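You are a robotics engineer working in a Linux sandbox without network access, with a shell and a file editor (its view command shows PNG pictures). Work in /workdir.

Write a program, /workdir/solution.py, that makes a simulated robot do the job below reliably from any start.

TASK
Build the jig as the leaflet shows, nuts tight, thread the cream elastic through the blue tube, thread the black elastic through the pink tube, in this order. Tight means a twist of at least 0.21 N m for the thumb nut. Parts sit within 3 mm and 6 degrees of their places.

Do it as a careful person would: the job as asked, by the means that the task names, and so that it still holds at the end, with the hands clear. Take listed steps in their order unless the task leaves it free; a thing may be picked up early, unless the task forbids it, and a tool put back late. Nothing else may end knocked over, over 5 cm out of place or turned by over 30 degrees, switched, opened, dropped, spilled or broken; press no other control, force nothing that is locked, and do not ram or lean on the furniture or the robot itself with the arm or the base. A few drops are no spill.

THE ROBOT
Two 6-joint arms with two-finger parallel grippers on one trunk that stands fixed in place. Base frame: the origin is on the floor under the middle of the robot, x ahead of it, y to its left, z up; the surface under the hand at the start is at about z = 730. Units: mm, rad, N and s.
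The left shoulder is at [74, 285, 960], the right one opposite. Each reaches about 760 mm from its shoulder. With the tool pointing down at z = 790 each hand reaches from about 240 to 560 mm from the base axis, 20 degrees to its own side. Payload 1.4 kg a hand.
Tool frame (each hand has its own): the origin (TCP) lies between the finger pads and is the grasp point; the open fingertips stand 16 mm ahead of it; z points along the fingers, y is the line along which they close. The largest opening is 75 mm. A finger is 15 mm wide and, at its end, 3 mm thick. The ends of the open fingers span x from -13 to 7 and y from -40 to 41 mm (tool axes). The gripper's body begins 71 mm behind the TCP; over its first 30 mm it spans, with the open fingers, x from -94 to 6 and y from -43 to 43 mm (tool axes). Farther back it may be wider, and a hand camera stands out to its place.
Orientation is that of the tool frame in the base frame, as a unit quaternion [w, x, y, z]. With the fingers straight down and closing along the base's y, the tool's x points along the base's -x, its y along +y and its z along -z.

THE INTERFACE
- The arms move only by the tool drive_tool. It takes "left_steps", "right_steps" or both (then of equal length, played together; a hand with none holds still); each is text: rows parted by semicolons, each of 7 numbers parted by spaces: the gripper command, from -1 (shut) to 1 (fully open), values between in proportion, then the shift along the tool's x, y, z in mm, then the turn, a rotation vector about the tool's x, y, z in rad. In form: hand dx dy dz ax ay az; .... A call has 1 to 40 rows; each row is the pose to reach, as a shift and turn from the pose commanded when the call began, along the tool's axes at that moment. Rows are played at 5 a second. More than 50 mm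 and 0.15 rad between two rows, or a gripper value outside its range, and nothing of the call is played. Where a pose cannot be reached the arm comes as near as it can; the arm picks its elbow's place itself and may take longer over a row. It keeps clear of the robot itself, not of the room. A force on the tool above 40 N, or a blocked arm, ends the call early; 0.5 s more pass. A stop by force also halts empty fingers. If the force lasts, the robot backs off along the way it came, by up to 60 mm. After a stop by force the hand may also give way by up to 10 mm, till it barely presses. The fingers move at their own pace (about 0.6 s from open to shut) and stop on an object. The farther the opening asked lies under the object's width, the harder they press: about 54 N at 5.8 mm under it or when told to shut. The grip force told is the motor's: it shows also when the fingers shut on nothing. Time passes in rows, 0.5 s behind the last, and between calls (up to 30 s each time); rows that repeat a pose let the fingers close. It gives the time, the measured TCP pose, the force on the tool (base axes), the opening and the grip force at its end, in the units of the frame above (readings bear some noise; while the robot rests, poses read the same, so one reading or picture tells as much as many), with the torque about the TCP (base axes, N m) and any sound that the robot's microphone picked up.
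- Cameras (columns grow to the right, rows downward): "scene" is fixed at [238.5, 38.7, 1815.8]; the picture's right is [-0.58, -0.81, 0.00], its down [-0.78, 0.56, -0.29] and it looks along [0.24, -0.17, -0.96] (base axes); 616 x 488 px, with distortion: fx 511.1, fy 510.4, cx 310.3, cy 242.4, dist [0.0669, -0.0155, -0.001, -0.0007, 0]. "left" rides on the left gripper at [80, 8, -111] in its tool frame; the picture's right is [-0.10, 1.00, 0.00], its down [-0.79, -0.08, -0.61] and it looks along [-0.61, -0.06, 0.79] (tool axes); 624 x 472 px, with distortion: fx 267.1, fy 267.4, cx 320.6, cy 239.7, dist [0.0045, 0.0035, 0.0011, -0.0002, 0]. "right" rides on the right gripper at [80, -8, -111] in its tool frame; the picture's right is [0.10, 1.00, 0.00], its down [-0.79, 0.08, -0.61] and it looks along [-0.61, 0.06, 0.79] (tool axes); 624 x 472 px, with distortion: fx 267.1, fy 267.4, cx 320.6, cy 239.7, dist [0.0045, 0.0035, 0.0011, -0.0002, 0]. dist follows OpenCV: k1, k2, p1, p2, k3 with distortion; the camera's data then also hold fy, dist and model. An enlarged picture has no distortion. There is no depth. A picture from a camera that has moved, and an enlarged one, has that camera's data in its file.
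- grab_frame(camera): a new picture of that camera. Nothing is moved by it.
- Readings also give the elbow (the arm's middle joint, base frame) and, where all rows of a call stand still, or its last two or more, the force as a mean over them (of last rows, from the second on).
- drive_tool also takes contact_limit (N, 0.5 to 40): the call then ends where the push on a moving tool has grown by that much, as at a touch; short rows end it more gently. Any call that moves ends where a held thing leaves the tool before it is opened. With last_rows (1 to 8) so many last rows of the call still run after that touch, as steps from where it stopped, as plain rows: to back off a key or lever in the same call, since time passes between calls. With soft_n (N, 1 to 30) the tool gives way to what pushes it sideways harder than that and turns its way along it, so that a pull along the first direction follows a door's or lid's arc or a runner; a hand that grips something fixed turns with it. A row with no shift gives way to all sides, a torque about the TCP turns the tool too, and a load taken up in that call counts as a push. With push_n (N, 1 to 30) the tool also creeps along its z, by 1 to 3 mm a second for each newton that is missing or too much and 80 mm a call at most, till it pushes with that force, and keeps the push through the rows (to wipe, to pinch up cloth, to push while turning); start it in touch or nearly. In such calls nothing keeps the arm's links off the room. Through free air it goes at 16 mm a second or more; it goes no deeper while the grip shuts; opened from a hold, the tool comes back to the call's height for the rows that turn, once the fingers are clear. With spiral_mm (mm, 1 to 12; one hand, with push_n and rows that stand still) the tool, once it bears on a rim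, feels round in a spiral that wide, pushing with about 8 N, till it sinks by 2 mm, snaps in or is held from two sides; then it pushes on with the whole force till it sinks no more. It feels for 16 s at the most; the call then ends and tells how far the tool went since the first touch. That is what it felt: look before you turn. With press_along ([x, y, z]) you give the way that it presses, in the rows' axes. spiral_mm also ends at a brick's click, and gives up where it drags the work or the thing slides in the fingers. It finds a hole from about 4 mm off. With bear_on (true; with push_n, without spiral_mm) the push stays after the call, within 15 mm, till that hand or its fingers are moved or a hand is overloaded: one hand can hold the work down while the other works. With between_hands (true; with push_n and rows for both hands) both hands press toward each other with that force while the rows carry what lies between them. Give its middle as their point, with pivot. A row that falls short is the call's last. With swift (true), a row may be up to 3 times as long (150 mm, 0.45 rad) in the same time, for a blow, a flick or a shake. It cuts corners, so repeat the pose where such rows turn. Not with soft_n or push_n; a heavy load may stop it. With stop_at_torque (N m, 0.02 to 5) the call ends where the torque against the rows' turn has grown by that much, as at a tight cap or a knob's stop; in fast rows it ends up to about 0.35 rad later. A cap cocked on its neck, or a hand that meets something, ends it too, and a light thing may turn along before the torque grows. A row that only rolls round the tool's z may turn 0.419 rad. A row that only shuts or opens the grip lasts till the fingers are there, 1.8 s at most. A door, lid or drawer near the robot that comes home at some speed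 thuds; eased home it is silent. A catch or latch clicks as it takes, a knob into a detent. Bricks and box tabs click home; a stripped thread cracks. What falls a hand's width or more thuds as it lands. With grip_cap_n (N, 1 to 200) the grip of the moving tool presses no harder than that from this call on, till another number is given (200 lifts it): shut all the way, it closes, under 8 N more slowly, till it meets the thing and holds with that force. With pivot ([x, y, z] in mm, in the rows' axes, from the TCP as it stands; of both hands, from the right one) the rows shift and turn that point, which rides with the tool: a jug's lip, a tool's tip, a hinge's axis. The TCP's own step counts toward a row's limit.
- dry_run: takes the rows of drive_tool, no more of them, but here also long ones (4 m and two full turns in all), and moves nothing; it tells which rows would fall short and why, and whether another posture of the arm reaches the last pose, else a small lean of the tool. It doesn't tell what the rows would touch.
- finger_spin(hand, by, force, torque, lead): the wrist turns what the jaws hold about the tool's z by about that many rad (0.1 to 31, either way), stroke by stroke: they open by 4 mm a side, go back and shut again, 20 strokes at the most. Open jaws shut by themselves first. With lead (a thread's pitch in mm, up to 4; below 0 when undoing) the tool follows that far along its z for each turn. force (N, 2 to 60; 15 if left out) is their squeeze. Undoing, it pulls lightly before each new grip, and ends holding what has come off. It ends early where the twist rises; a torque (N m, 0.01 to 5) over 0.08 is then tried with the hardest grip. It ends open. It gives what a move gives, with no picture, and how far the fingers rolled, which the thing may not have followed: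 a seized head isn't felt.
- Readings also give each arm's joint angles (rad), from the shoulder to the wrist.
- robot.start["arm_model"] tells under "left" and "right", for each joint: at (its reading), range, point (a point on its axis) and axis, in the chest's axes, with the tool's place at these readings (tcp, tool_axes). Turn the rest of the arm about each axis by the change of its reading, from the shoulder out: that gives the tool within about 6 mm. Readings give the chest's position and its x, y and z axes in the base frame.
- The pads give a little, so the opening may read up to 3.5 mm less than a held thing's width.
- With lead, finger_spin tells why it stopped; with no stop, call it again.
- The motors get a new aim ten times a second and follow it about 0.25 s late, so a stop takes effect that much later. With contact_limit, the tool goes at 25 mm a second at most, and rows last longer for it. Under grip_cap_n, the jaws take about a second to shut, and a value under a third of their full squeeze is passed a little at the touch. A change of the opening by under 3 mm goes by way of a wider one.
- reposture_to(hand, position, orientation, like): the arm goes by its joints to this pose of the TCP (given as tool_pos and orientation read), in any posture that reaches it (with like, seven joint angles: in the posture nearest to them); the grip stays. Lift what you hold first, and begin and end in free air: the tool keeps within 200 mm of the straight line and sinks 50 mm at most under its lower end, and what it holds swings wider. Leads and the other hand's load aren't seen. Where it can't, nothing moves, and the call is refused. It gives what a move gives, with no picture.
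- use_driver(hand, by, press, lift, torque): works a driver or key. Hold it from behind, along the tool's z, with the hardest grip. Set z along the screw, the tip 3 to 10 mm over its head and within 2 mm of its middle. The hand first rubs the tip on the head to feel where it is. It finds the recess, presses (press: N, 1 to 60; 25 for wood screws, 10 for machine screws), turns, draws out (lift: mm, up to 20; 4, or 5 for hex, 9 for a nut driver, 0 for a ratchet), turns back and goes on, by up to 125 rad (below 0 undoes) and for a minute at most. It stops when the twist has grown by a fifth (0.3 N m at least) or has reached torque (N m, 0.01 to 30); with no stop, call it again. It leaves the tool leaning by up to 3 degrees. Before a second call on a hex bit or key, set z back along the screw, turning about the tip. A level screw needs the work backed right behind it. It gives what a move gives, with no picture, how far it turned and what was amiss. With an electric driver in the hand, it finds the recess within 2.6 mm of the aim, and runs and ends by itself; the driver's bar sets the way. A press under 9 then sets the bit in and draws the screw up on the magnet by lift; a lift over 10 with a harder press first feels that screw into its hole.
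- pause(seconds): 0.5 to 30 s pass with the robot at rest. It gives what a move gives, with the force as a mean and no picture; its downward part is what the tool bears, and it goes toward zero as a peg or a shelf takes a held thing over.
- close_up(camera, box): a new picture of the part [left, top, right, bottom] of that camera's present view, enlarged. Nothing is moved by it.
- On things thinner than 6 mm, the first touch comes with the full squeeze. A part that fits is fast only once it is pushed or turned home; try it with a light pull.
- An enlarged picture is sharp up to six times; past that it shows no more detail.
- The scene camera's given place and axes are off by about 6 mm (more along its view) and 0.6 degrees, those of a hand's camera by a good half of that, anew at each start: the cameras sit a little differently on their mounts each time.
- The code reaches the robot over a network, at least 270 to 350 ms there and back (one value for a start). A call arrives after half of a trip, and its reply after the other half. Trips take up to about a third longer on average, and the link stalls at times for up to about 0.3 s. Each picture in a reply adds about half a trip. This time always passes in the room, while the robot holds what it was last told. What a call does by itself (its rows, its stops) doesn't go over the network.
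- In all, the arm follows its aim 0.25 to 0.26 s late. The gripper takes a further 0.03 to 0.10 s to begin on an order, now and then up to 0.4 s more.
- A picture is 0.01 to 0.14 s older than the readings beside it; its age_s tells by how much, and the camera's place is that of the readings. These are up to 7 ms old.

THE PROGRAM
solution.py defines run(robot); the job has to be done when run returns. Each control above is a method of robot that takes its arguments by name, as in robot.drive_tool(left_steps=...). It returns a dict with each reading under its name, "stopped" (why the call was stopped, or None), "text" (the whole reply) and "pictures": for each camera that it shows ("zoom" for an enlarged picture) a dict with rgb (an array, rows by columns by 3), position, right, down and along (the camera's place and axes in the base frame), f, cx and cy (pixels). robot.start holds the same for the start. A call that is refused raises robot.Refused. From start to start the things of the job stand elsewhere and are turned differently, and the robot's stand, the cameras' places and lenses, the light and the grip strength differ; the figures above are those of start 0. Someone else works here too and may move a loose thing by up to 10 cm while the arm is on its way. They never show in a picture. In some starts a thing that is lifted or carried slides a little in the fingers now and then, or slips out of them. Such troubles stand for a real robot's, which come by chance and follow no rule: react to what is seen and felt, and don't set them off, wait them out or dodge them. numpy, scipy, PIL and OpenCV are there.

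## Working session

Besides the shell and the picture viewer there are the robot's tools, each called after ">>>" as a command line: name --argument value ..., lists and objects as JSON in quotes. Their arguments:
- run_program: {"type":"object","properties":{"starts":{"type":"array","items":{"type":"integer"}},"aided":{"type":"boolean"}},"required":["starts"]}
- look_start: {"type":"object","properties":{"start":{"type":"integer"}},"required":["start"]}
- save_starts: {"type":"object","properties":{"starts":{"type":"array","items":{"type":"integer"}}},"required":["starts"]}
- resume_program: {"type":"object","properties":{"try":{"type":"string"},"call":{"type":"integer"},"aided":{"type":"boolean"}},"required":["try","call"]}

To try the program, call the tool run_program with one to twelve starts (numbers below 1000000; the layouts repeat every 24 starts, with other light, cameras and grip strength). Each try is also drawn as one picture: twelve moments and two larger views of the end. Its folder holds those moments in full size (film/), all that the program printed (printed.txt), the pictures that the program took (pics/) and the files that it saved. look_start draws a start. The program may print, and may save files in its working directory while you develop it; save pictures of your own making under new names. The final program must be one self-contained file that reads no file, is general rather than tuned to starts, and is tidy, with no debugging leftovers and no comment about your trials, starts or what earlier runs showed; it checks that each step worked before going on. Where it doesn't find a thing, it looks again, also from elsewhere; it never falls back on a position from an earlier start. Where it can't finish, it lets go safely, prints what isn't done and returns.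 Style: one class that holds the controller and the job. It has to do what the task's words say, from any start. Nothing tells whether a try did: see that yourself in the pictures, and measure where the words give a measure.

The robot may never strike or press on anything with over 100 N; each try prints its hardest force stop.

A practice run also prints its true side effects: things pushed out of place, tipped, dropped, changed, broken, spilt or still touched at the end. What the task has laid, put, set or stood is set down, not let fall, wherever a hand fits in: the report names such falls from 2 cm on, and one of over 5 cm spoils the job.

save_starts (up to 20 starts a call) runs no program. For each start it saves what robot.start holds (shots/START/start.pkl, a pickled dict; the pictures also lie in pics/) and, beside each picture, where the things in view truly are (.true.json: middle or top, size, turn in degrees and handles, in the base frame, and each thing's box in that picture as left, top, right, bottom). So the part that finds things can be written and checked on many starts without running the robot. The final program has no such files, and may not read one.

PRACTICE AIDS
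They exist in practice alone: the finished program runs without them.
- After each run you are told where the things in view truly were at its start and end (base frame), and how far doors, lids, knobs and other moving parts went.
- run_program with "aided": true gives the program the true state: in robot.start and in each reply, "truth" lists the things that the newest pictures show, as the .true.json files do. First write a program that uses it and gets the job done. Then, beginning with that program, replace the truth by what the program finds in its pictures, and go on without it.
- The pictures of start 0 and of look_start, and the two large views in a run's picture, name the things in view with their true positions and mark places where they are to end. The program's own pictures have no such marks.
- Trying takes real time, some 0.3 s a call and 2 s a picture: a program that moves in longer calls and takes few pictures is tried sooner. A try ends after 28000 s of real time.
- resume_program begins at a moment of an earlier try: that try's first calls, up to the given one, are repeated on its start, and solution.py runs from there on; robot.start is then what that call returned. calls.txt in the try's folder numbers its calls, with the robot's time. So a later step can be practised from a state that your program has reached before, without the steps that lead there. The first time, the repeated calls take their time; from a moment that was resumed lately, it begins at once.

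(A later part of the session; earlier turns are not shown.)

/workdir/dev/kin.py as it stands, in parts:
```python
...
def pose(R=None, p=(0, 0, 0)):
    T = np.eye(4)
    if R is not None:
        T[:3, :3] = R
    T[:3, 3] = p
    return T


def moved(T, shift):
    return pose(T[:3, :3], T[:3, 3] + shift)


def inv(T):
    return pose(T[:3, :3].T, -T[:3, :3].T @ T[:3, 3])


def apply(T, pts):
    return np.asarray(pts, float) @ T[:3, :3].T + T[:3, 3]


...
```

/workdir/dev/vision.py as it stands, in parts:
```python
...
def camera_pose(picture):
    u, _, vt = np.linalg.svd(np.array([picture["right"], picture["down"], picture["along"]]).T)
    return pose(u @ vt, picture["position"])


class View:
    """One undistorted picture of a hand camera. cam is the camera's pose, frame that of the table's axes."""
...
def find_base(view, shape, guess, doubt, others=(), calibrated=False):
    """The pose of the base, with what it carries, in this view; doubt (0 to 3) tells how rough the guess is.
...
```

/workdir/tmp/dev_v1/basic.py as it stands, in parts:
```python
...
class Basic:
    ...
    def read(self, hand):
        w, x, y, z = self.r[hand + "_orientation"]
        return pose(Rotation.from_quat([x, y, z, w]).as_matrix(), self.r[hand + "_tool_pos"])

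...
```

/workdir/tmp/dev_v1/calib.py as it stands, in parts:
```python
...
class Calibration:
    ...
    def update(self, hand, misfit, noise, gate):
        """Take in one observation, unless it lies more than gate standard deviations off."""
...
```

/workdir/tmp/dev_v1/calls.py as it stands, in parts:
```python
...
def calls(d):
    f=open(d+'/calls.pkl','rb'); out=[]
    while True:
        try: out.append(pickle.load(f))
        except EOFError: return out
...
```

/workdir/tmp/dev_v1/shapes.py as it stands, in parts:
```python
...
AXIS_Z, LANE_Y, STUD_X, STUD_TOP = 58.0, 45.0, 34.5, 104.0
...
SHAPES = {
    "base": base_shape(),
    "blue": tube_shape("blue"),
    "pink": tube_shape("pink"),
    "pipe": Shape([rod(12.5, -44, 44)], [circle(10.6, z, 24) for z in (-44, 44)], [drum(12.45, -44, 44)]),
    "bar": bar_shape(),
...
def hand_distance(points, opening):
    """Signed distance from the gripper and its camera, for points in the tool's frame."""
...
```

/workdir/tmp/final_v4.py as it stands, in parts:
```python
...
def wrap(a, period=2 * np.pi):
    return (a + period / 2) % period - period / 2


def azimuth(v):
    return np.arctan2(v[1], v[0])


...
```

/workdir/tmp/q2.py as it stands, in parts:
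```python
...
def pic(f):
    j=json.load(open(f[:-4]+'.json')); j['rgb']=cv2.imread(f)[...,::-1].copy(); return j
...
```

View /workdir/tmp/m.png

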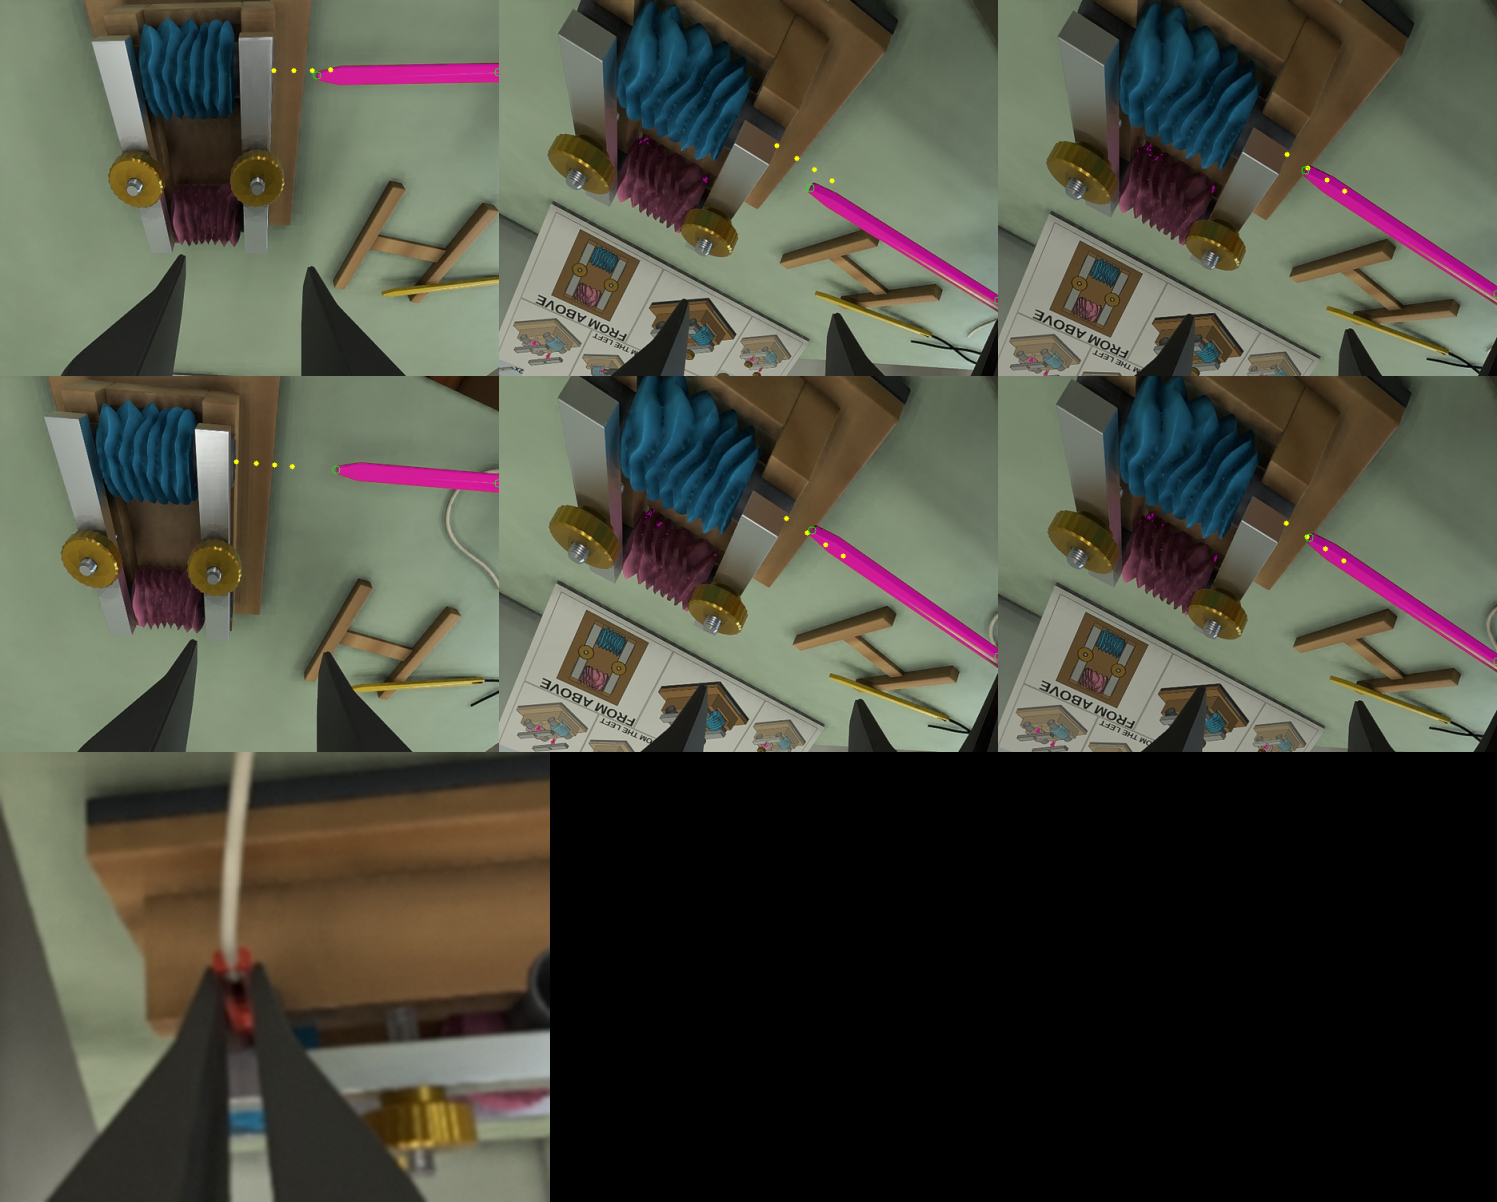

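```bash
cd /workdir; grep -n "def take_stock" -A24 solution.py; grep -n "def recount" -A22 solution.py; grep -n "def seated" -A26 solution.py; grep -n "def accept" -A16 solution.py; grep -n "\.seat = \|\.seat, \|, .*\.seat = " solution.py; grep -n "def fit_bar" -A50 solution.py; grep -n "def park" -A14 solution.py
```

```text
1549:    def take_stock(self, views):
1550-        """List the loose parts that the views show, and map where the table is bare."""
1551-        for view in views:
1552-            self.repose(view)
1553-        self.parts = [p for p in self.parts if p.seat is not None or p in self.held.values()]
1554-        for kind, count in KIT.items():
1555-            ranked, fixed = [], self.things()
1556-            if sum(p.kind == kind for p in self.parts) < count:
1557-                for fit in (fit for view in views for fit in find_loose(view, kind, fixed)):
1558-                    shares = [colour_match(view, kind, fit.T, fixed)[0] for view in views]
1559-                    ranked.append((fit.score + np.nanmean(shares) + 0.2 * fit.cover, fit.T))
1560-            for merit, T in sorted(ranked, key=lambda r: -r[0]):
1561-                apart = all(shape.distance(apply(inv(at), T[:3, 3:].T))[0] > 4 for shape, at in self.things())
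1562-                if merit > 0.9 and apart and len(self.of_kind(kind)) < count and self.stranger(kind, T, 34):
1563-                    self.parts.append(Part(kind, T))
1564-        self.map_table(views, "kit")
1565-
1566-    def of_kind(self, kind):
1567-        return [p for p in self.parts if p.kind == kind]
1568-
1569-    def stranger(self, kind, T, apart, *skip):
1570-        """Whether no listed part of that kind lies so near to T."""
1571-        return all(gap(p.T, T)[0] > apart for p in self.of_kind(kind) if p not in skip)
1572-
1573-    def map_table(self, views, area):
1654:    def recount(self):
1655-        self.take_stock(self.overview())
1656-
1657-    # ------------------------------------------------------------ taking and setting down
1658-
1659-    def grasps(self, part, T, to_fit):
1660-        """Ways to take the part at T, as tool pose, opening and cost: to fit it, or just to move it."""
1661-        kind, middle, found = part.kind, T[:3, 3], []
1662-        upright, top = abs(T[2, 2]) > 0.7, part.points(T)[:, 2].max()
1663-        around = np.arange(24) * np.pi / 12
1664-
1665-        def add(side, tilt, touch, opening, cost=0.0, pad=(0, 0, 10)):
1666-            R = hand_frame(side, np.radians(tilt))
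1667-            G = pose(R, touch - R @ pad)
1668-            lift = max(TABLE + 2.5 - apply(G, hand_corners(opening))[:, 2].min(), 0)
1669-            if to_fit or apply(G, [7, 0, 16])[2] + lift < top - 5:
1670-                found.append((moved(G, lift * UP), opening, cost + abs(tilt) / 15 * (not to_fit)))
1671-
1672-        if kind == "bar":
1673-            axis = azimuth(T[:3, 0])
1674-            for side in (axis, axis + np.pi):
1675-                if to_fit:
1676-                    add(side, 0, middle, 42)
2216:    def seated(self, kind, seat):
2217-        """The part of that kind that has been put at or near this seat, or None."""
2218-        return next((p for p in self.of_kind(kind) if p.seat is not None and gap(p.seat, seat)[0] < 30), None)
2219-
2220-    def lower(self, hand, base, seat, heights):
2221-        """Lower the held part through these heights over its seat. Gives the height that it is left at."""
2222-        G = base @ seat @ inv(self.in_hand[hand])
2223-        self.follow(hand, [moved(G, z * UP) for z in heights], touching=True, hold=3)
2224-        for _ in range(2):
2225-            height = self.held_at(hand, base)[2, 3] - seat[2, 3]
2226-            if height > 1.5 and self.reply[hand + "_contact_force"][2] < 4:
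2227-                self.nod(hand, min(height, 4) + 1)
2228-        self.check_hold(hand)
2229-        return self.held_at(hand, base)[2, 3] - seat[2, 3]
2230-
2231-    def lay_tube(self, y):
2232-        """Lay the tube that belongs there into the trough at y."""
2233-        hand, base, kind = self.builder, self.cal.base(), TUBES[y]
2234-        side = max((0.0, np.pi), key=lambda a: min(self.leeway(hand, base @ T) for T in tube_poses(y, a)))
2235-        seat = lane_seat(y, side, TUBE_LEAN)
2236-        part = self.seated(kind, seat)
2237-        if part is None:
2238-            self.make_room([base @ T for T in tube_poses(y, side)], 55)
2239-            part = self.take(kind)
2240-            for _ in range(4):
2241-                base = self.hover(hand, moved(seat, 28 * UP))
2242-                if self.lower(hand, base, seat, (18, 10, 4, 0)) < 3.5:
2213:    def accept(self, part, seat):
2214-        part.seat, part.T = seat, self.cal.base() @ seat
2215-
2216-    def seated(self, kind, seat):
2217-        """The part of that kind that has been put at or near this seat, or None."""
2218-        return next((p for p in self.of_kind(kind) if p.seat is not None and gap(p.seat, seat)[0] < 30), None)
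2219-
2220-    def lower(self, hand, base, seat, heights):
2221-        """Lower the held part through these heights over its seat. Gives the height that it is left at."""
2222-        G = base @ seat @ inv(self.in_hand[hand])
2223-        self.follow(hand, [moved(G, z * UP) for z in heights], touching=True, hold=3)
2224-        for _ in range(2):
2225-            height = self.held_at(hand, base)[2, 3] - seat[2, 3]
2226-            if height > 1.5 and self.reply[hand + "_contact_force"][2] < 4:
2227-                self.nod(hand, min(height, 4) + 1)
2228-        self.check_hold(hand)
2229-        return self.held_at(hand, base)[2, 3] - seat[2, 3]
1062:        self.kind, self.shape, self.T, self.seat = kind, SHAPES[kind], T, None
2196:            part.seat = None
2207:            part.seat, part.T = None, self.cal.base() @ T
2214:        part.seat, part.T = seat, self.cal.base() @ seat
2218:        return next((p for p in self.of_kind(kind) if p.seat is not None and gap(p.seat, seat)[0] < 30), None)
2321:            tube.seat = part.seat = None
2405:        elif gap(part.seat, seat)[1] > 0.08:
2465:            self.accept(part, seat if tight else between(part.seat, seat, 0.15))
2396:    def fit_bar(self, x):
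2397-        """Set a clamp bar on the stud at x, across both pipes."""
2398-        hand, seat = self.builder, self.bar_seat(x)
2399-        part = self.seated("bar", seat)
2400-        if part is None:
2401-            part = self.take("bar")
2402-            self.set_on_stud(hand, seat, 6)
2403-            self.let_go(hand, self.width(hand) + 8, 50 * UP)
2404-            self.accept(part, seat)
2405-        elif gap(part.seat, seat)[1] > 0.08:
2406-            self.square_bar(hand, part, seat)
2407-        self.confirm(part, seat)
2408-
2409-    def stroke(self, hand, start, span):
2410-        """Roll the gripped nut on from the tool pose start. True once it is tight."""
2411-
2412-        def turned():
2413-            return wrap(azimuth(start[:3, 0]) - azimuth(self.tool(hand)[:3, 0]) - span / 2) + span / 2
2414-
2415-        for _ in range(8):
2416-            angle, felt = turned(), []
2417-            if angle > span - 0.15:
2418-                break
2419-            rolls = np.linspace(angle, span, int((span - angle) / 0.13) + 2)[1:]
2420-            if self.follow(hand, [start @ pose(rz(a)) for a in rolls], touching=True, stop_at_torque=0.25):
2421-                break
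2422-            angle = turned()
2423-            while angle < span and (len(felt) < 3 or max(felt[-2:]) > 0.13):
2424-                angle += 0.06
2425-                self.follow(hand, [start @ pose(rz(angle))], touching=True, hold=3)
2426-                felt.append(self.reply[hand + "_moment"][2])
2427-                if len(felt) > 2 and min(felt[-3:]) > TIGHT:
2428-                    return True
2429-        return False
2430-
2431-    def grip_nut(self, hand, part, end):
2432-        """Shut the fingers on the nut with the wrist at one end (0 or -1) of its roll. Gives the roll's span."""
2433-        for _ in range(4):
2434-            grip = part.seat[:3, 3] + 14.8 * UP
2435-            centre = apply(self.cal.base(), grip)
2436-            G = pose(hand_frame(bearing(hand, centre)[0] + np.pi), centre)
2437-            reach = [a for a in np.arange(-16, 17) * 0.11 if self.slack(hand, G @ pose(rz(a))) > 0.08]
2438-            if len(reach) < 8:
2439-                raise Trouble("the thumb nut is out of reach")
2440-            self.opening[hand] = 54.0
2441-            if gap(self.tool(hand), G)[0] > 15:
2442-                self.travel(hand, moved(G, 35 * UP))
2443-            now = wrap(azimuth(G[:3, 0]) - azimuth(self.tool(hand)[:3, 0]))
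2444-            rolls = np.linspace(now, reach[end], int(abs(now - reach[end]) / 0.13) + 2)
2445-            rises = [12] * len(rolls) + [6, 0]
2446-            self.follow(hand, [moved(G, z * UP) @ pose(rz(a)) for a, z in zip([*rolls, rolls[-1], rolls[-1]], rises)])
1405:    def park(self, hand, outward=0.45, reach=260, height=990):
1406-        self.travel(hand, post(hand, outward - SIDE[hand] * azimuth(self.frame[:3, 0]), reach, height), hold=0)
1407-
1408-    # ------------------------------------------------------------ looking
1409-
1410-    def look(self, hand, points=None, margin=20.0):
1411-        """A picture of the hand's camera, enlarged on the points with that much (mm) around them."""
1412-        lens, size = self.lens[hand], np.array([624.0, 472.0])
1413-        lo, hi = np.zeros(2), size
1414-        if points is not None:
1415-            near = apply(inv(self.cal.camera(hand, self.joints(hand))), np.reshape(points, (-1, 3)))
1416-            depth = np.maximum(near[:, 2:], 40)
1417-            uv, pad = lens["f"] * near[:, :2] / depth + [lens["cx"], lens["cy"]], lens["f"] * margin / depth
1418-            lo, hi = np.clip((uv - pad).min(0), 0, size), np.clip((uv + pad).max(0), 0, size)
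1419-            half = size * np.clip(((hi - lo) / size).max(), 1 / 6, 1) / 2
```

```bash
cd /workdir; sed -n 2150,2214p solution.py; sed -n 2296,2345p solution.py; sed -n 2446,2475p solution.py
```

```text
        """Bring the held part to this pose in the base's axes, by sight. Gives the base's pose."""
        self.travel(hand, moved(self.cal.base() @ seat @ inv(self.in_hand[hand]), 6 * UP), hold=3)
        for _ in range(4):
            base = self.gauge(hand, seat)
            G = (self.cal.base() if base is None else base) @ seat @ inv(self.in_hand[hand])
            far = gap(self.tool(hand), G)[0]
            if far > 15:
                self.travel(hand, moved(G, 6 * UP), hold=3)
            elif base is not None:
                self.line(hand, G, hold=3)
                self.settle(hand, G, 1.0, self.in_hand[hand][:3, 3], np.diag([1, 1, 0.3]), tries)
                return base
        raise Trouble("the " + NAMES[self.held[hand].kind] + " couldn't be brought over its place")

    def held_at(self, hand, base):
        """The held part's pose in the base's axes."""
        return inv(base) @ self.tool(hand) @ self.in_hand[hand]

    def seen_at(self, view, base, part, seat):
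        """The pose, in the base's axes, of a part that should be at seat, or None."""
        spread, offsets = SEAT_SEARCH[part.kind]
        others = self.things(part, "base") + [(SHAPES["base"], base)]
        fits = [(refine([view], part.shape, base @ seat @ pose(rz(turn), [0, 0, z]), spread, 2.5, others), z)
                for z, turn in [(z, 0) for z in offsets] + [(0, turn) for turn in BAR_TURNS if part.kind == "bar"]]
        fit = max(fits, key=lambda f: f[0].score - 0.012 * abs(f[1]) * (part.kind == "bar"))[0]
        return inv(base) @ fit.T if fit.score > 0.5 else None

    def inspect(self, part, seat):
        """Look at a part in the jig. Gives its pose in the base's axes, or None where it isn't near its seat."""
        aside, above = ((1.3, 0.75), (-1.3, 0.8), (0.6, 0.8), (0, 1.0)), ((0, 1.2), (1.0, 1.0), (-1.0, 1.0))
        for turn, steep in aside if part.kind in ("bar", "nut") else above:
            target = apply(self.cal.base(), seat[:3, 3] * [0.6, 0.6, 1])
            self.viewpoint(self.builder, target, 220, bearing(self.builder, target)[0] + np.pi + turn, steep)
            view = self.look(self.builder, apply(self.cal.base(), SHAPES["base"].corners), 5)
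            base = self.base_in(view, 0.05)
            if base is None:
                view, base = self.look_at_base(self.builder)
            T = self.seen_at(view, base, part, seat)
            if T is not None:
                return T
        return None

    def expect(self, part, seat):
        """Like inspect, but a part that isn't seen in the jig counts as loose again."""
        T = self.inspect(part, seat)
        if T is None:
            part.seat = None
            raise Trouble("the " + NAMES[part.kind] + " isn't seen in its place")
        return T

    def confirm(self, part, seat):
        """Take the part as fitted where it is seen to sit right, else as loose; a bar on its stud stays there."""
        T = self.expect(part, seat)
        far, turn = gap(T, seat)
        if part.kind == "bar" and far < 5:
            self.accept(part, pose(T[:3, :3], [*T[:2, 3], seat[2, 3]]))
        elif far > 2.8 or turn > 0.08:
            part.seat, part.T = None, self.cal.base() @ T
        else:
            self.accept(part, seat)
        if far > 2.8 or turn > 0.08:
            raise Trouble("the " + NAMES[part.kind] + " doesn't sit right")

    def accept(self, part, seat):
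        part.seat, part.T = seat, self.cal.base() @ seat
            self.follow(hand, [base @ moved(home, [-12, 0, 0])], hold=0)
        self.line(hand, self.cal.base() @ above, hold=0)

    def slide_pipe(self, y):
        """Slide a guide pipe through the tube at y, from the base's left."""
        hand, seat = self.builder, lane_seat(y)
        part = self.seated("pipe", seat)
        if part is None:
            self.lay_tube(y)
            self.make_room([self.cal.base() @ T for T in pipe_poses(y)], 45)
            part = self.take("pipe")
            base = next((b for b in (self.enter_tube(hand, y) for _ in range(3)) if b is not None), None)
            if base is None:
                raise Trouble("the guide pipe didn't go into its tube")
            self.let_go(hand, self.width(hand) + 12, 45 * UP - 8 * base[:3, 0])
            self.accept(part, moved(seat, [-13, 0, 0]))
        for beyond in (0, 3, 6, 9):
            self.push_pipe(hand, y, beyond)
            self.accept(part, moved(seat, [self.expect(part, seat)[0, 3], 0, 0]))
            if abs(part.seat[0, 3]) < 2.2:
                break
        else:
            raise Trouble("the guide pipe couldn't be pushed home")
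        tube = self.seated(TUBES[y], seat)
        if colour_match(self.look(hand, tube.points()), tube.kind, tube.T)[0] < 0.25:
            tube.seat = part.seat = None
            self.shift(part)
            raise Trouble("the " + NAMES[tube.kind] + " isn't seen round its pipe")

    def off_line(self, hand, base, over, way):
        """Where the held part would pass over's level, moved along way: x and y of the tool; and its height."""
        off = (self.tool(hand) @ self.in_hand[hand] - base @ over)[:3, 3]
        return np.r_[(off - way * off[2] / way[2]) @ self.tool(hand)[:3, :2], off[2]]

    def aim_at_stud(self, hand, base, over, aside):
        """Land, by sight, where a nod of the arm brings the held part to over, and aside (mm) along the tool's x."""
        aim = None
        for attempt in range(10):
            fall = self.swing(hand, SHOULDER, self.in_hand[hand][:3, 3])
            G = base @ over @ inv(self.in_hand[hand])
            goal = self.cal.readings(hand, moved(G, 5 * fall / fall[2] + aside * G[:3, 0]))
            if aim is None:
                aim = goal + np.where(BACK_OFF > 0, *BAND)
            else:
                aim = aim + (0.9 if attempt == 1 else 0.55) * (goal - self.joints(hand))
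            self.land(hand, aim)
            base = self.gauge(hand, over)
            if base is None:
                base, aim = self.hover(hand, moved(over, 14 * UP), 0), None
                continue
            self.follow(hand, [moved(G, z * UP) @ pose(rz(a)) for a, z in zip([*rolls, rolls[-1], rolls[-1]], rises)])
            base = self.base_in(self.look(hand, apply(self.cal.base(), SHAPES["base"].corners), 0), 0.05)
            if base is not None:
                centre = apply(base, grip)
                centre[2] = max(centre[2], G[2, 3] - 1)
            if self.settle(hand, pose(G[:3, :3] @ rz(reach[end]), centre), 2.2, tries=2) < 6:
                if abs(self.fingers(hand, 0) - 29) < 5:
                    return reach[-1] - reach[0]
                self.fingers(hand, 54)
                break
            self.line(hand, moved(self.tool(hand), 35 * UP))
        raise Trouble("the thumb nut isn't between the fingers")

    def run_down(self, hand, part, seat):
        """Turn the nut down its stud, stroke by stroke, till it is tight."""
        for _ in range(20):
            span = self.grip_nut(hand, part, 0)
            tight = self.stroke(hand, self.tool(hand), span)
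            self.fingers(hand, 54)
            self.accept(part, seat if tight else between(part.seat, seat, 0.15))
            if tight:
                return self.line(hand, moved(self.tool(hand), 45 * UP), hold=0)
        raise Trouble("the thumb nut didn't get tight")

    def slacken(self, hand, part):
        span, start = self.grip_nut(hand, part, -1), self.tool(hand)
        self.follow(hand, [start @ pose(rz(-a)) for a in np.arange(0.1, span, 0.1)], touching=True)
        self.let_go(hand, 54, 45 * UP)

    def bar_askew(self, x):
```

```bash
cd /workdir; cat > tmp/q3.py <<'E'
import sys,glob,pickle
exec(open('/workdir/tmp/final_v4.py').read())
np.set_printoptions(precision=1,suppress=True,linewidth=170)
for d in sorted(glob.glob('/workdir/runs/042_start*')+glob.glob('/workdir/runs/040_start*')):
    S=sorted(glob.glob(d+'/state_*.pkl'),key=lambda s:int(s.split('_')[-1][:-4]))
    if len(S)<10: continue
    st=pickle.load(open(S[9],'rb')); out=[]
    for p in st['parts']:
        if p['seat'] is None: out.append('LOOSE '+p['kind'])
        elif p['kind']=='pipe': out.append('pipe x %.1f'%p['seat'][0,3])
        elif p['kind']=='bar': out.append('bar %.0fdeg'%np.degrees(wrap(azimuth(p['seat'][:3,0])-np.pi/2,np.pi)))
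    print(d[-12:],*out,sep=' | ')
E
python3 tmp/q3.py
```

```text
040_start108 | pipe x 1.1 | pipe x 0.8 | bar 0deg | LOOSE bar | LOOSE nut | LOOSE nut
040_start109 | pipe x 1.1 | pipe x 1.0 | bar 1deg | bar 0deg | LOOSE nut | LOOSE nut
040_start110 | pipe x 1.8 | pipe x 1.2 | bar 0deg | bar 1deg | LOOSE nut | LOOSE nut
040_start112 | pipe x 0.8 | pipe x 0.8 | bar -1deg | bar -0deg | LOOSE nut | LOOSE nut
040_start114 | pipe x 1.2 | pipe x 1.4 | bar 0deg | bar 0deg | LOOSE nut | LOOSE nut
040_start115 | pipe x 0.9 | pipe x 1.0 | bar 0deg | bar 0deg | LOOSE nut | LOOSE nut
040_start116 | pipe x -1.4 | pipe x 0.5 | bar 0deg | bar -1deg | LOOSE nut | LOOSE nut
040_start117 | pipe x 0.4 | pipe x 0.9 | bar 0deg | bar 0deg | LOOSE nut | LOOSE nut
040_start118 | pipe x 1.2 | pipe x 0.8 | bar 0deg | bar 1deg | LOOSE nut | LOOSE nut
040_start119 | pipe x 0.9 | pipe x 0.8 | bar -0deg | bar -0deg | LOOSE nut | LOOSE nut
042_start135 | pipe x 0.9 | pipe x 0.5 | bar 0deg | bar 0deg | LOOSE nut | LOOSE nut
/042_start84 | pipe x 0.0 | pipe x 0.8 | bar 0deg | bar 1deg | LOOSE nut | LOOSE nut
/042_start85 | pipe x 0.9 | pipe x 0.9 | bar 0deg | bar 0deg | LOOSE nut | LOOSE nut
/042_start86 | pipe x 1.1 | pipe x 1.2 | bar 0deg | bar 1deg | LOOSE nut | LOOSE nut
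/042_start88 | pipe x 0.4 | pipe x 1.0 | bar -0deg | bar 0deg | LOOSE nut | LOOSE nut
/042_start89 | pipe x 0.8 | pipe x 0.0 | bar 0deg | bar 0deg | LOOSE nut | LOOSE nut
/042_start90 | pipe x 1.1 | pipe x 1.1 | bar 0deg | bar -0deg | LOOSE nut | LOOSE nut
/042_start91 | pipe x 1.0 | pipe x 1.1 | bar 0deg | bar 0deg | LOOSE nut | LOOSE nut
/042_start92 | pipe x 0.8 | pipe x 0.9 | bar 0deg | bar 0deg | LOOSE nut | LOOSE nut
/042_start93 | pipe x 0.3 | pipe x 0.0 | bar 1deg | bar 1deg | LOOSE nut | LOOSE nut
/042_start94 | pipe x 0.8 | pipe x -0.6 | bar 1deg | bar 0deg | LOOSE nut | LOOSE nut
/042_start95 | pipe x 1.2 | pipe x 1.0 | bar 1deg | bar 1deg | LOOSE nut | LOOSE nut
```

```bash
cd /workdir; cat > tmp/q4.py <<'E'
import sys; sys.argv=sys.argv[:1]
src=open('/workdir/tmp/q2.py').read().split("ims=[]")[0]; exec(src)
import pickle
def undist(f):
    p=pic(f); K=np.array([[p['f'],0,p['cx']],[0,p.get('fy',p['f']),p['cy']],[0,0,1]])
    if 'dist' in p: p['rgb']=cv2.undistort(p['rgb'],K,np.array(p['dist']))
    return p
D2='/workdir/runs/049_start138/pics/'
j=json.load(open(D2+'624_left.json')); print(j)
j0=json.load(open(D+'000_left.json')); 
p=dict(j0); p.update(j); p['rgb']=cv2.imread(D2+'624_left.png')[...,::-1].copy()
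cam=camera_pose(p)
# tool pose as read
R=np.array([[-0.202, 0.967, 0.154], [0.757, 0.254, -0.602], [-0.622, -0.005, -0.783]]); tool=pose(R,[299.3,-129.9,807.7])
M=inv(tool)@cam; print('mount',M[:3,3])
v=View(p,'left',np.zeros(6),6.5,M,cam)
fit=find_base(v,jig,B,1.5); print('score',fit.score,'base as read',fit.T[:3,3],np.degrees(azimuth(fit.T[:3,0])))
L=fit.T@pose(None,[0,-45,AXIS_Z]); print('TCP in lane',(inv(L)@tool)[:3,3],'corner',apply(inv(L)@tool,[7,0,16]))
pts=np.vstack([apply(T,s.cloud) for s,T in [(SHAPES['base'],np.eye(4))]+riders])
for dx in (0,5,10,15,20,25):
    G=inv(fit.T)@moved(tool,dx*L[:3,0]); print(dx,hand_distance(apply(inv(G),pts),6.5).min().round(1))
E
python3 tmp/q4.py; python3 - <<'E'
import glob
for d in sorted(glob.glob('/workdir/runs/048_start*')):
    C=[l.split() for l in open(d+'/calls.txt')]; t=[float(c[1]) for c in C]; k=[c[3] for c in C]
    for i in range(len(C)-150,len(C)-11):
        if k[i]=='close_up' and k[i+1:i+12]==['drive_tool']*11 and k[i+12]=='close_up': print(d[-12:],C[i][0],[round(t[j]-t[j-1],1) for j in range(i+1,i+10)])
E
```

```text
{'position': [274.2, -0.4, 844.7], 'right': [0.9822, 0.1793, 0.0551], 'down': [-0.0098, -0.2442, 0.9697], 'along': [0.1873, -0.953, -0.2381], 'f': 267.1, 'cx': 320.6, 'cy': 239.7, 'fy': 267.4, 'dist': [0.0045, 0.0035, 0.0011, -0.0002, 0], 'model': 'radial', 'age_s': 0.079}
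mount [  80.1    8.4 -110.8]
score 0.6392405063291139 base as read [ 357.7 -202.9  732.5] -76.51851741250191
TCP in lane [-84.9   3.7  16.1] corner [-80.4   4.   -0.8]
0 20.6
5 16.6
10 12.6
15 8.8
20 4.8
25 0.8
048_start132 503 [3.3, 3.2, 2.2, 2.3, 2.2, 2.2, 1.8, 1.4, 1.5]
048_start132 556 [3.3, 3.1, 2.3, 2.2, 2.3, 2.3, 1.8, 1.5, 1.4]
048_start133 487 [3.0, 3.3, 2.3, 2.3, 2.4, 2.2, 1.9, 1.5, 1.5]
048_start133 541 [3.0, 3.4, 2.3, 2.3, 2.4, 2.3, 2.0, 1.5, 1.6]
048_start134 431 [3.5, 3.3, 2.3, 2.3, 2.3, 2.2, 1.9, 1.5, 1.5]
048_start134 485 [3.3, 3.3, 2.2, 2.3, 2.3, 2.3, 1.9, 1.5, 1.4]
048_start136 457 [3.1, 3.2, 2.3, 2.3, 2.2, 2.3, 1.9, 1.8, 1.5]
048_start136 514 [3.1, 3.2, 2.3, 2.2, 2.4, 2.2, 1.9, 1.5, 1.5]
048_start137 466 [3.3, 3.3, 2.2, 2.2, 2.3, 2.2, 1.8, 1.4, 1.4]
048_start137 519 [3.3, 3.3, 2.3, 2.2, 2.2, 2.2, 1.8, 1.5, 1.4]
048_start138 558 [3.5, 3.1, 2.0, 2.0, 2.0, 2.1, 1.8, 1.4, 1.4]
048_start138 608 [3.8, 3.2, 2.0, 2.0, 2.0, 2.1, 1.8, 1.6, 1.4]
048_start138 641 [3.5, 3.2, 2.2, 2.0, 2.0, 2.1, 1.8, 1.4, 1.4]
048_start139 477 [3.3, 3.4, 2.3, 2.2, 2.4, 2.3, 2.0, 1.5, 1.5]
048_start139 531 [3.4, 3.2, 2.3, 2.3, 2.3, 2.4, 1.9, 1.5, 1.5]
048_start140 435 [3.3, 3.3, 2.2, 2.2, 2.3, 2.2, 1.9, 1.4, 1.5]
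048_start140 492 [3.3, 3.2, 2.2, 2.3, 2.2, 2.3, 1.8, 1.4, 1.5]
048_start141 516 [3.0, 3.3, 2.3, 2.4, 2.4, 2.4, 1.9, 1.6, 1.5]
048_start141 569 [3.1, 3.3, 2.3, 2.3, 2.3, 2.3, 1.9, 1.5, 1.5]
048_start142 469 [3.0, 3.2, 2.3, 2.3, 2.3, 2.3, 1.8, 1.5, 1.5]
048_start142 526 [2.9, 3.3, 2.3, 2.3, 2.3, 2.3, 1.9, 1.5, 1.5]
048_start143 439 [1.6, 5.2, 1.6, 1.6, 1.6, 1.6, 1.6, 1.6, 1.4]
048_start143 503 [2.9, 3.4, 2.2, 2.2, 2.2, 2.2, 1.8, 1.5, 1.4]
048_start143 557 [3.0, 3.3, 2.2, 2.2, 2.3, 2.2, 1.8, 1.4, 1.4]
048_start159 484 [3.6, 3.1, 2.2, 2.2, 2.2, 2.2, 1.8, 1.4, 1.4]
048_start159 552 [3.8, 3.2, 2.2, 2.2, 2.2, 2.2, 1.8, 1.4, 1.4]
```

>>> save_starts --starts '[138]'

```text
shots/138: start.pkl, pics/000_scene.true.json, pics/000_right.true.json, pics/000_left.true.json
```

```bash
cd /workdir; cat dev/calib.py; for d in runs/042_start90 runs/037_start65 runs/040_start114; do echo == $d; awk '/ calibrate left/{a=1} a&&/base_in/{print substr($0,1,150)} / push_bodkin /{exit}' $d/log.txt | sed 's/  */ /g'; done
```

```text
# ---------------------------------------------------------------- self-calibration

class Calibration:
    """Kalman filter over each arm's joint offsets, sag and camera mount, the jig base's place, and how
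    far the left shoulder lies off.

    The base stands level on the table, so every sight of it tells how the camera truly lies.
    """

    FIRST = {"right": 0, "left": 15}
    SPREAD = np.r_[np.radians([1.2, 1.2, 1.2, 3.0, 2.0, 4.0]), np.radians([0.5, 0.5, 0.3]),
                   [3.5] * 3, np.radians([0.35] * 3)]
    PLAY = np.radians([0.15, 0.15, 0.15, 0.25, 0.25, 0.3])

    def __init__(self, mounts):
        self.given = mounts
        self.x = np.zeros(35)
        self.P = np.diag(np.r_[self.SPREAD, self.SPREAD, 1e3, 1e3, 3.0, 5.0, 5.0] ** 2)

    def offsets(self, hand, q, x=None):
        x = (self.x if x is None else x)[self.FIRST[hand]:]
        hand_arm = np.cos(q[1] + q[2] + q[3] - np.pi / 2) * np.sin(q[4])
        fore_arm = 0.7 * np.cos(q[1] + q[2] - np.pi / 2 - FORE_BEND) + 0.3 * hand_arm
        return x[:6] + np.r_[0, x[6:9] * [0.9 * np.sin(q[1]) + 0.6 * fore_arm, fore_arm, hand_arm], 0, 0]

    def stand(self, hand, x=None):
        return np.r_[(self.x if x is None else x)[33:], 0] * (hand == "left")

    def tool(self, hand, q, x=None):
        """The true tool pose at these joint readings."""
        return moved(forward(hand, q + self.offsets(hand, q, x)), self.stand(hand, x))

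    def readings(self, hand, T):
        """The joint readings at which the tool truly has this pose, or None."""
        q = inverse(hand, moved(T, -self.stand(hand)))
        return None if q is None else q - self.offsets(hand, q - self.offsets(hand, q))

    def mount(self, hand, x=None):
        x = (self.x if x is None else x)[self.FIRST[hand]:]
        return pose(rot(x[12:15]) @ self.given[hand][:3, :3], self.given[hand][:3, 3] + x[9:12])

    def camera(self, hand, q, x=None):
        return self.tool(hand, q, x) @ self.mount(hand, x)

    def base(self, x=None):
        x = self.x if x is None else x
        return pose(rz(x[32]), [x[30], x[31], TABLE])

    def set_base(self, T, spread=30.0):
        self.x[30:33] = T[0, 3], T[1, 3], azimuth(T[:3, 0])
        self.P[30:33, :], self.P[:, 30:33] = 0, 0
        self.P[30:33, 30:33] = np.diag([spread, spread, spread / 100]) ** 2

    def update(self, hand, misfit, noise, gate):
        """Take in one observation, unless it lies more than gate standard deviations off."""
        x, first = self.x.copy(), self.FIRST[hand]
        for _ in range(3):
            r, J = misfit(x), np.zeros((len(noise), 35))
            for i in [*range(first, first + 15), *range(30, 35)]:
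                J[:, i] = (misfit(x + 1e-4 * np.eye(35)[i]) - r) / 1e-4
            spin = J[:, first:first + 6] * self.PLAY
            S = J @ self.P @ J.T + noise + spin @ spin.T
            surprise = r + J @ (self.x - x)
            K = self.P @ J.T @ np.linalg.inv(S)
            x = self.x - K @ surprise
        distance = np.sqrt(surprise @ np.linalg.solve(S, surprise))
        if distance < gate:
            self.x, self.P = x, self.P - K @ S @ K.T
        return distance

    def see_base(self, view, fit):
        seen = inv(view.cam) @ fit.T
        noise = np.linalg.inv(fit.information / 4 + 1e-4 * np.eye(6))
        noise += np.diag([0.3] * 3 + [0.001] * 3) ** 2
        return self.update(
            view.hand, lambda x: untwist(inv(seen) @ inv(self.camera(view.hand, view.joints, x)) @ self.base(x)),
            noise, 7.0)

    def see_point(self, hand, in_camera, in_tool, spread):
        return self.update(hand, lambda x: apply(self.mount(hand, x), in_camera) - in_tool,
                           np.eye(3) * spread ** 2, 5.0)
== runs/042_start90
1039.5 #433 base_in v109 1.00 -> [-0. -0. -0. -0.1 0.1 -0. ] fit(0.64 n228 c0.48 [368.2 -181.4 732.5|z 0.02 -0.00 1.00]) cpu 3.3
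1046.1 #435 base_in v110 1.00 -> [ 0.8 -0.1 1.5 0.6 -0.1 0. ] fit(0.43 n221 c0.48 [384.2 -179.0 705.5|z 0.01 0.04 1.00]) cpu 3.5
1055.5 #437 base_in v111 1.00 -> [-0.8 0.5 1. -0.1 0.2 -0. ] fit(0.58 n163 c0.39 [369.2 -168.0 754.8|z -0.02 0.01 1.00]) cpu 2.6
1062.0 #439 base_in v112 0.40 -> [ 0.8 1.4 0.7 0.2 -0.8 0.5] fit(0.60 n176 c0.48 [368.7 -181.3 731.1|z -0.01 0.00 1.00]) cpu 0.8
1066.7 #441 base_in v113 0.40 -> [-0.1 -0.3 -1.3 0.1 -0.2 0.1] fit(0.63 n250 c0.56 [366.2 -180.8 728.7|z -0.01 0.02 1.00]) cpu 1.5
1073.3 #443 base_in v114 0.40 -> [ 0.7 -1. -2.2 -0.1 -0.3 -0.2] fit(0.76 n246 c0.53 [363.7 -179.6 724.0|z 0.00 0.00 1.00]) cpu 0.4
1078.6 #445 base_in v115 0.40 -> [ 1. 4.1 -0.4 0.2 0.4 0.1] fit(0.81 n182 c0.49 [371.8 -179.3 728.0|z -0.00 -0.01 1.00]) cpu 0.4
1081.6 #447 base_in v116 0.40 -> [ 1.4 -0. -0.5 0.1 -0.5 -0.1] fit(0.77 n201 c0.51 [366.5 -181.5 729.1|z -0.01 0.01 1.00]) cpu 0.4
1126.4 #471 base_in v125 0.30 -> [-0.5 1.6 0.3 0.7 0.1 -0.2] fit(0.78 n87 c0.20 [367.6 -179.3 730.3|z -0.01 -0.01 1.00]) cpu 0.3
1130.5 #473 base_in v126 0.30 -> [-1.2 -0.6 0.9 0. 0.1 -0.2] fit(0.82 n95 c0.24 [365.2 -179.1 731.0|z -0.00 -0.00 1.00]) cpu 0.3
1134.8 #476 base_in v127 0.30 -> [-1.7 1.3 -1.2 0.1 0.7 -0.4] fit(0.70 n73 c0.18 [366.8 -178.1 728.8|z 0.00 -0.01 1.00]) cpu 0.3
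== runs/037_start65
1005.8 #416 base_in v103 1.00 -> [-0.2 -0. 0.2 -0.1 0.1 -0. ] fit(0.76 n238 c0.51 [438.7 -157.7 740.1|z -0.05 0.03 1.00]) cpu 0.8
1010.0 #418 base_in v104 1.00 -> [ 0.1 -0.2 1. 0. -0. -0. ] fit(0.70 n174 c0.43 [432.4 -134.6 732.7|z 0.00 -0.01 1.00]) cpu 0.5
1016.2 #420 base_in v105 1.00 -> [-1.2 0.2 1.2 -0.1 0.2 -0. ] fit(0.44 n244 c0.52 [433.1 -151.8 705.8|z 0.02 -0.03 1.00]) cpu 1.2
1021.2 #422 base_in v106 0.40 -> [ 0.5 -0.9 -0. 0.1 -0.1 0.2] fit(0.73 n252 c0.58 [432.4 -135.4 729.0|z 0.01 -0.00 1.00]) cpu 0.6
1026.3 #424 base_in v107 0.40 -> [-0.4 1.6 -0.6 0.1 0. -0.3] fit(0.70 n257 c0.57 [428.1 -136.7 728.4|z 0.00 -0.00 1.00]) cpu 0.3
1031.8 #426 base_in v108 0.40 -> [-1.8 -0.3 -1.2 -0.2 -0.4 0.1] fit(0.57 n244 c0.53 [437.7 -142.3 722.7|z -0.00 -0.00 1.00]) cpu 1.1
1037.9 #428 base_in v109 0.40 -> [ 1.4 -0. -0.6 0. -0.2 0.2] fit(0.73 n255 c0.57 [431.4 -135.3 729.4|z 0.00 -0.00 1.00]) cpu 0.3
1040.7 #430 base_in v110 0.40 -> [-0.6 1.7 -0.1 0.1 0. -0.2] fit(0.83 n211 c0.53 [429.4 -137.9 729.8|z 0.00 0.00 1.00]) cpu 0.2
1088.7 #456 base_in v120 0.30 -> [-0.5 0.1 0.4 -0.1 0.2 -0.5] fit(0.76 n55 c0.13 [431.4 -137.6 732.3|z -0.00 0.00 1.00]) cpu 0.3
1092.0 #458 base_in v121 0.30 -> [ 1.2 1. 1.9 -0.1 -0.2 -0.6] fit(0.85 n98 c0.24 [430.1 -135.5 732.0|z -0.00 -0.00 1.00]) cpu 0.3
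1096.2 #461 base_in v122 0.30 -> [ 1.1 0.6 1.3 -0.1 -0.3 -0.5] fit(0.82 n97 c0.24 [430.5 -135.8 731.4|z -0.00 -0.01 1.00]) cpu 0.2
== runs/040_start114
1053.2 #467 base_in v124 1.00 -> [ 0.2 -0.1 -0.3 -0.1 -0.1 -0. ] fit(0.56 n241 c0.51 [369.1 -214.3 724.2|z 0.01 0.06 1.00]) cpu 3.0
1059.4 #469 base_in v125 1.00 -> [ 0. 0. 20.3 2.1 1.8 -0. ] fit(0.72 n248 c0.55 [363.7 -180.6 750.3|z -0.03 -0.04 1.00]) cpu 1.0
1066.0 #471 base_in v126 1.00 -> [-1.1 0.6 0.6 0.1 0.5 -0.1] fit(0.59 n160 c0.39 [354.7 -178.0 758.5|z -0.05 0.07 1.00]) cpu 3.0
1072.7 #473 base_in v127 0.40 -> [-1.2 0.3 -0.3 -0. 1.1 -0.3] fit(0.77 n176 c0.47 [349.8 -183.6 728.1|z 0.02 -0.03 1.00]) cpu 0.9
1077.3 #475 base_in v128 0.40 -> [-0.2 -0.1 2.8 -0.3 -0.3 -0. ] fit(0.42 n260 c0.58 [342.9 -190.5 735.3|z 0.00 0.03 1.00]) cpu 1.4
1083.7 #477 base_in v129 0.40 -> [ 0.4 -0.4 -1.7 -0.1 0.8 -0.1] fit(0.57 n253 c0.55 [351.8 -180.0 727.1|z 0.01 -0.02 1.00]) cpu 0.7
1089.1 #479 base_in v130 0.40 -> [ 1.9 0.2 -2.1 -0.1 0.2 -0. ] fit(0.82 n181 c0.49 [355.7 -184.1 723.5|z 0.00 -0.00 1.00]) cpu 0.3
1091.7 #481 base_in v131 0.40 -> [ 1.1 -2.1 -1. -0. 0.9 0.1] fit(0.76 n188 c0.50 [353.0 -184.0 728.8|z 0.00 -0.02 1.00]) cpu 0.6
1143.0 #511 base_in v143 0.30 -> [ 3.5 -0.1 1.7 -0.3 0.1 -0.2] fit(0.79 n77 c0.18 [357.0 -192.6 731.7|z 0.00 -0.00 1.00]) cpu 0.7
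1146.7 #513 base_in v144 0.30 -> [ 1.5 1.1 0.5 0.3 -0.1 -0.2] fit(0.71 n144 c0.35 [357.5 -189.0 730.6|z -0.01 -0.00 1.00]) cpu 0.4
1150.8 #516 base_in v145 0.30 -> [ 1. 0.4 0.2 -0. 0. -0.1] fit(0.75 n122 c0.30 [356.9 -188.8 730.2|z 0.00 -0.00 1.00]) cpu 0.4
```

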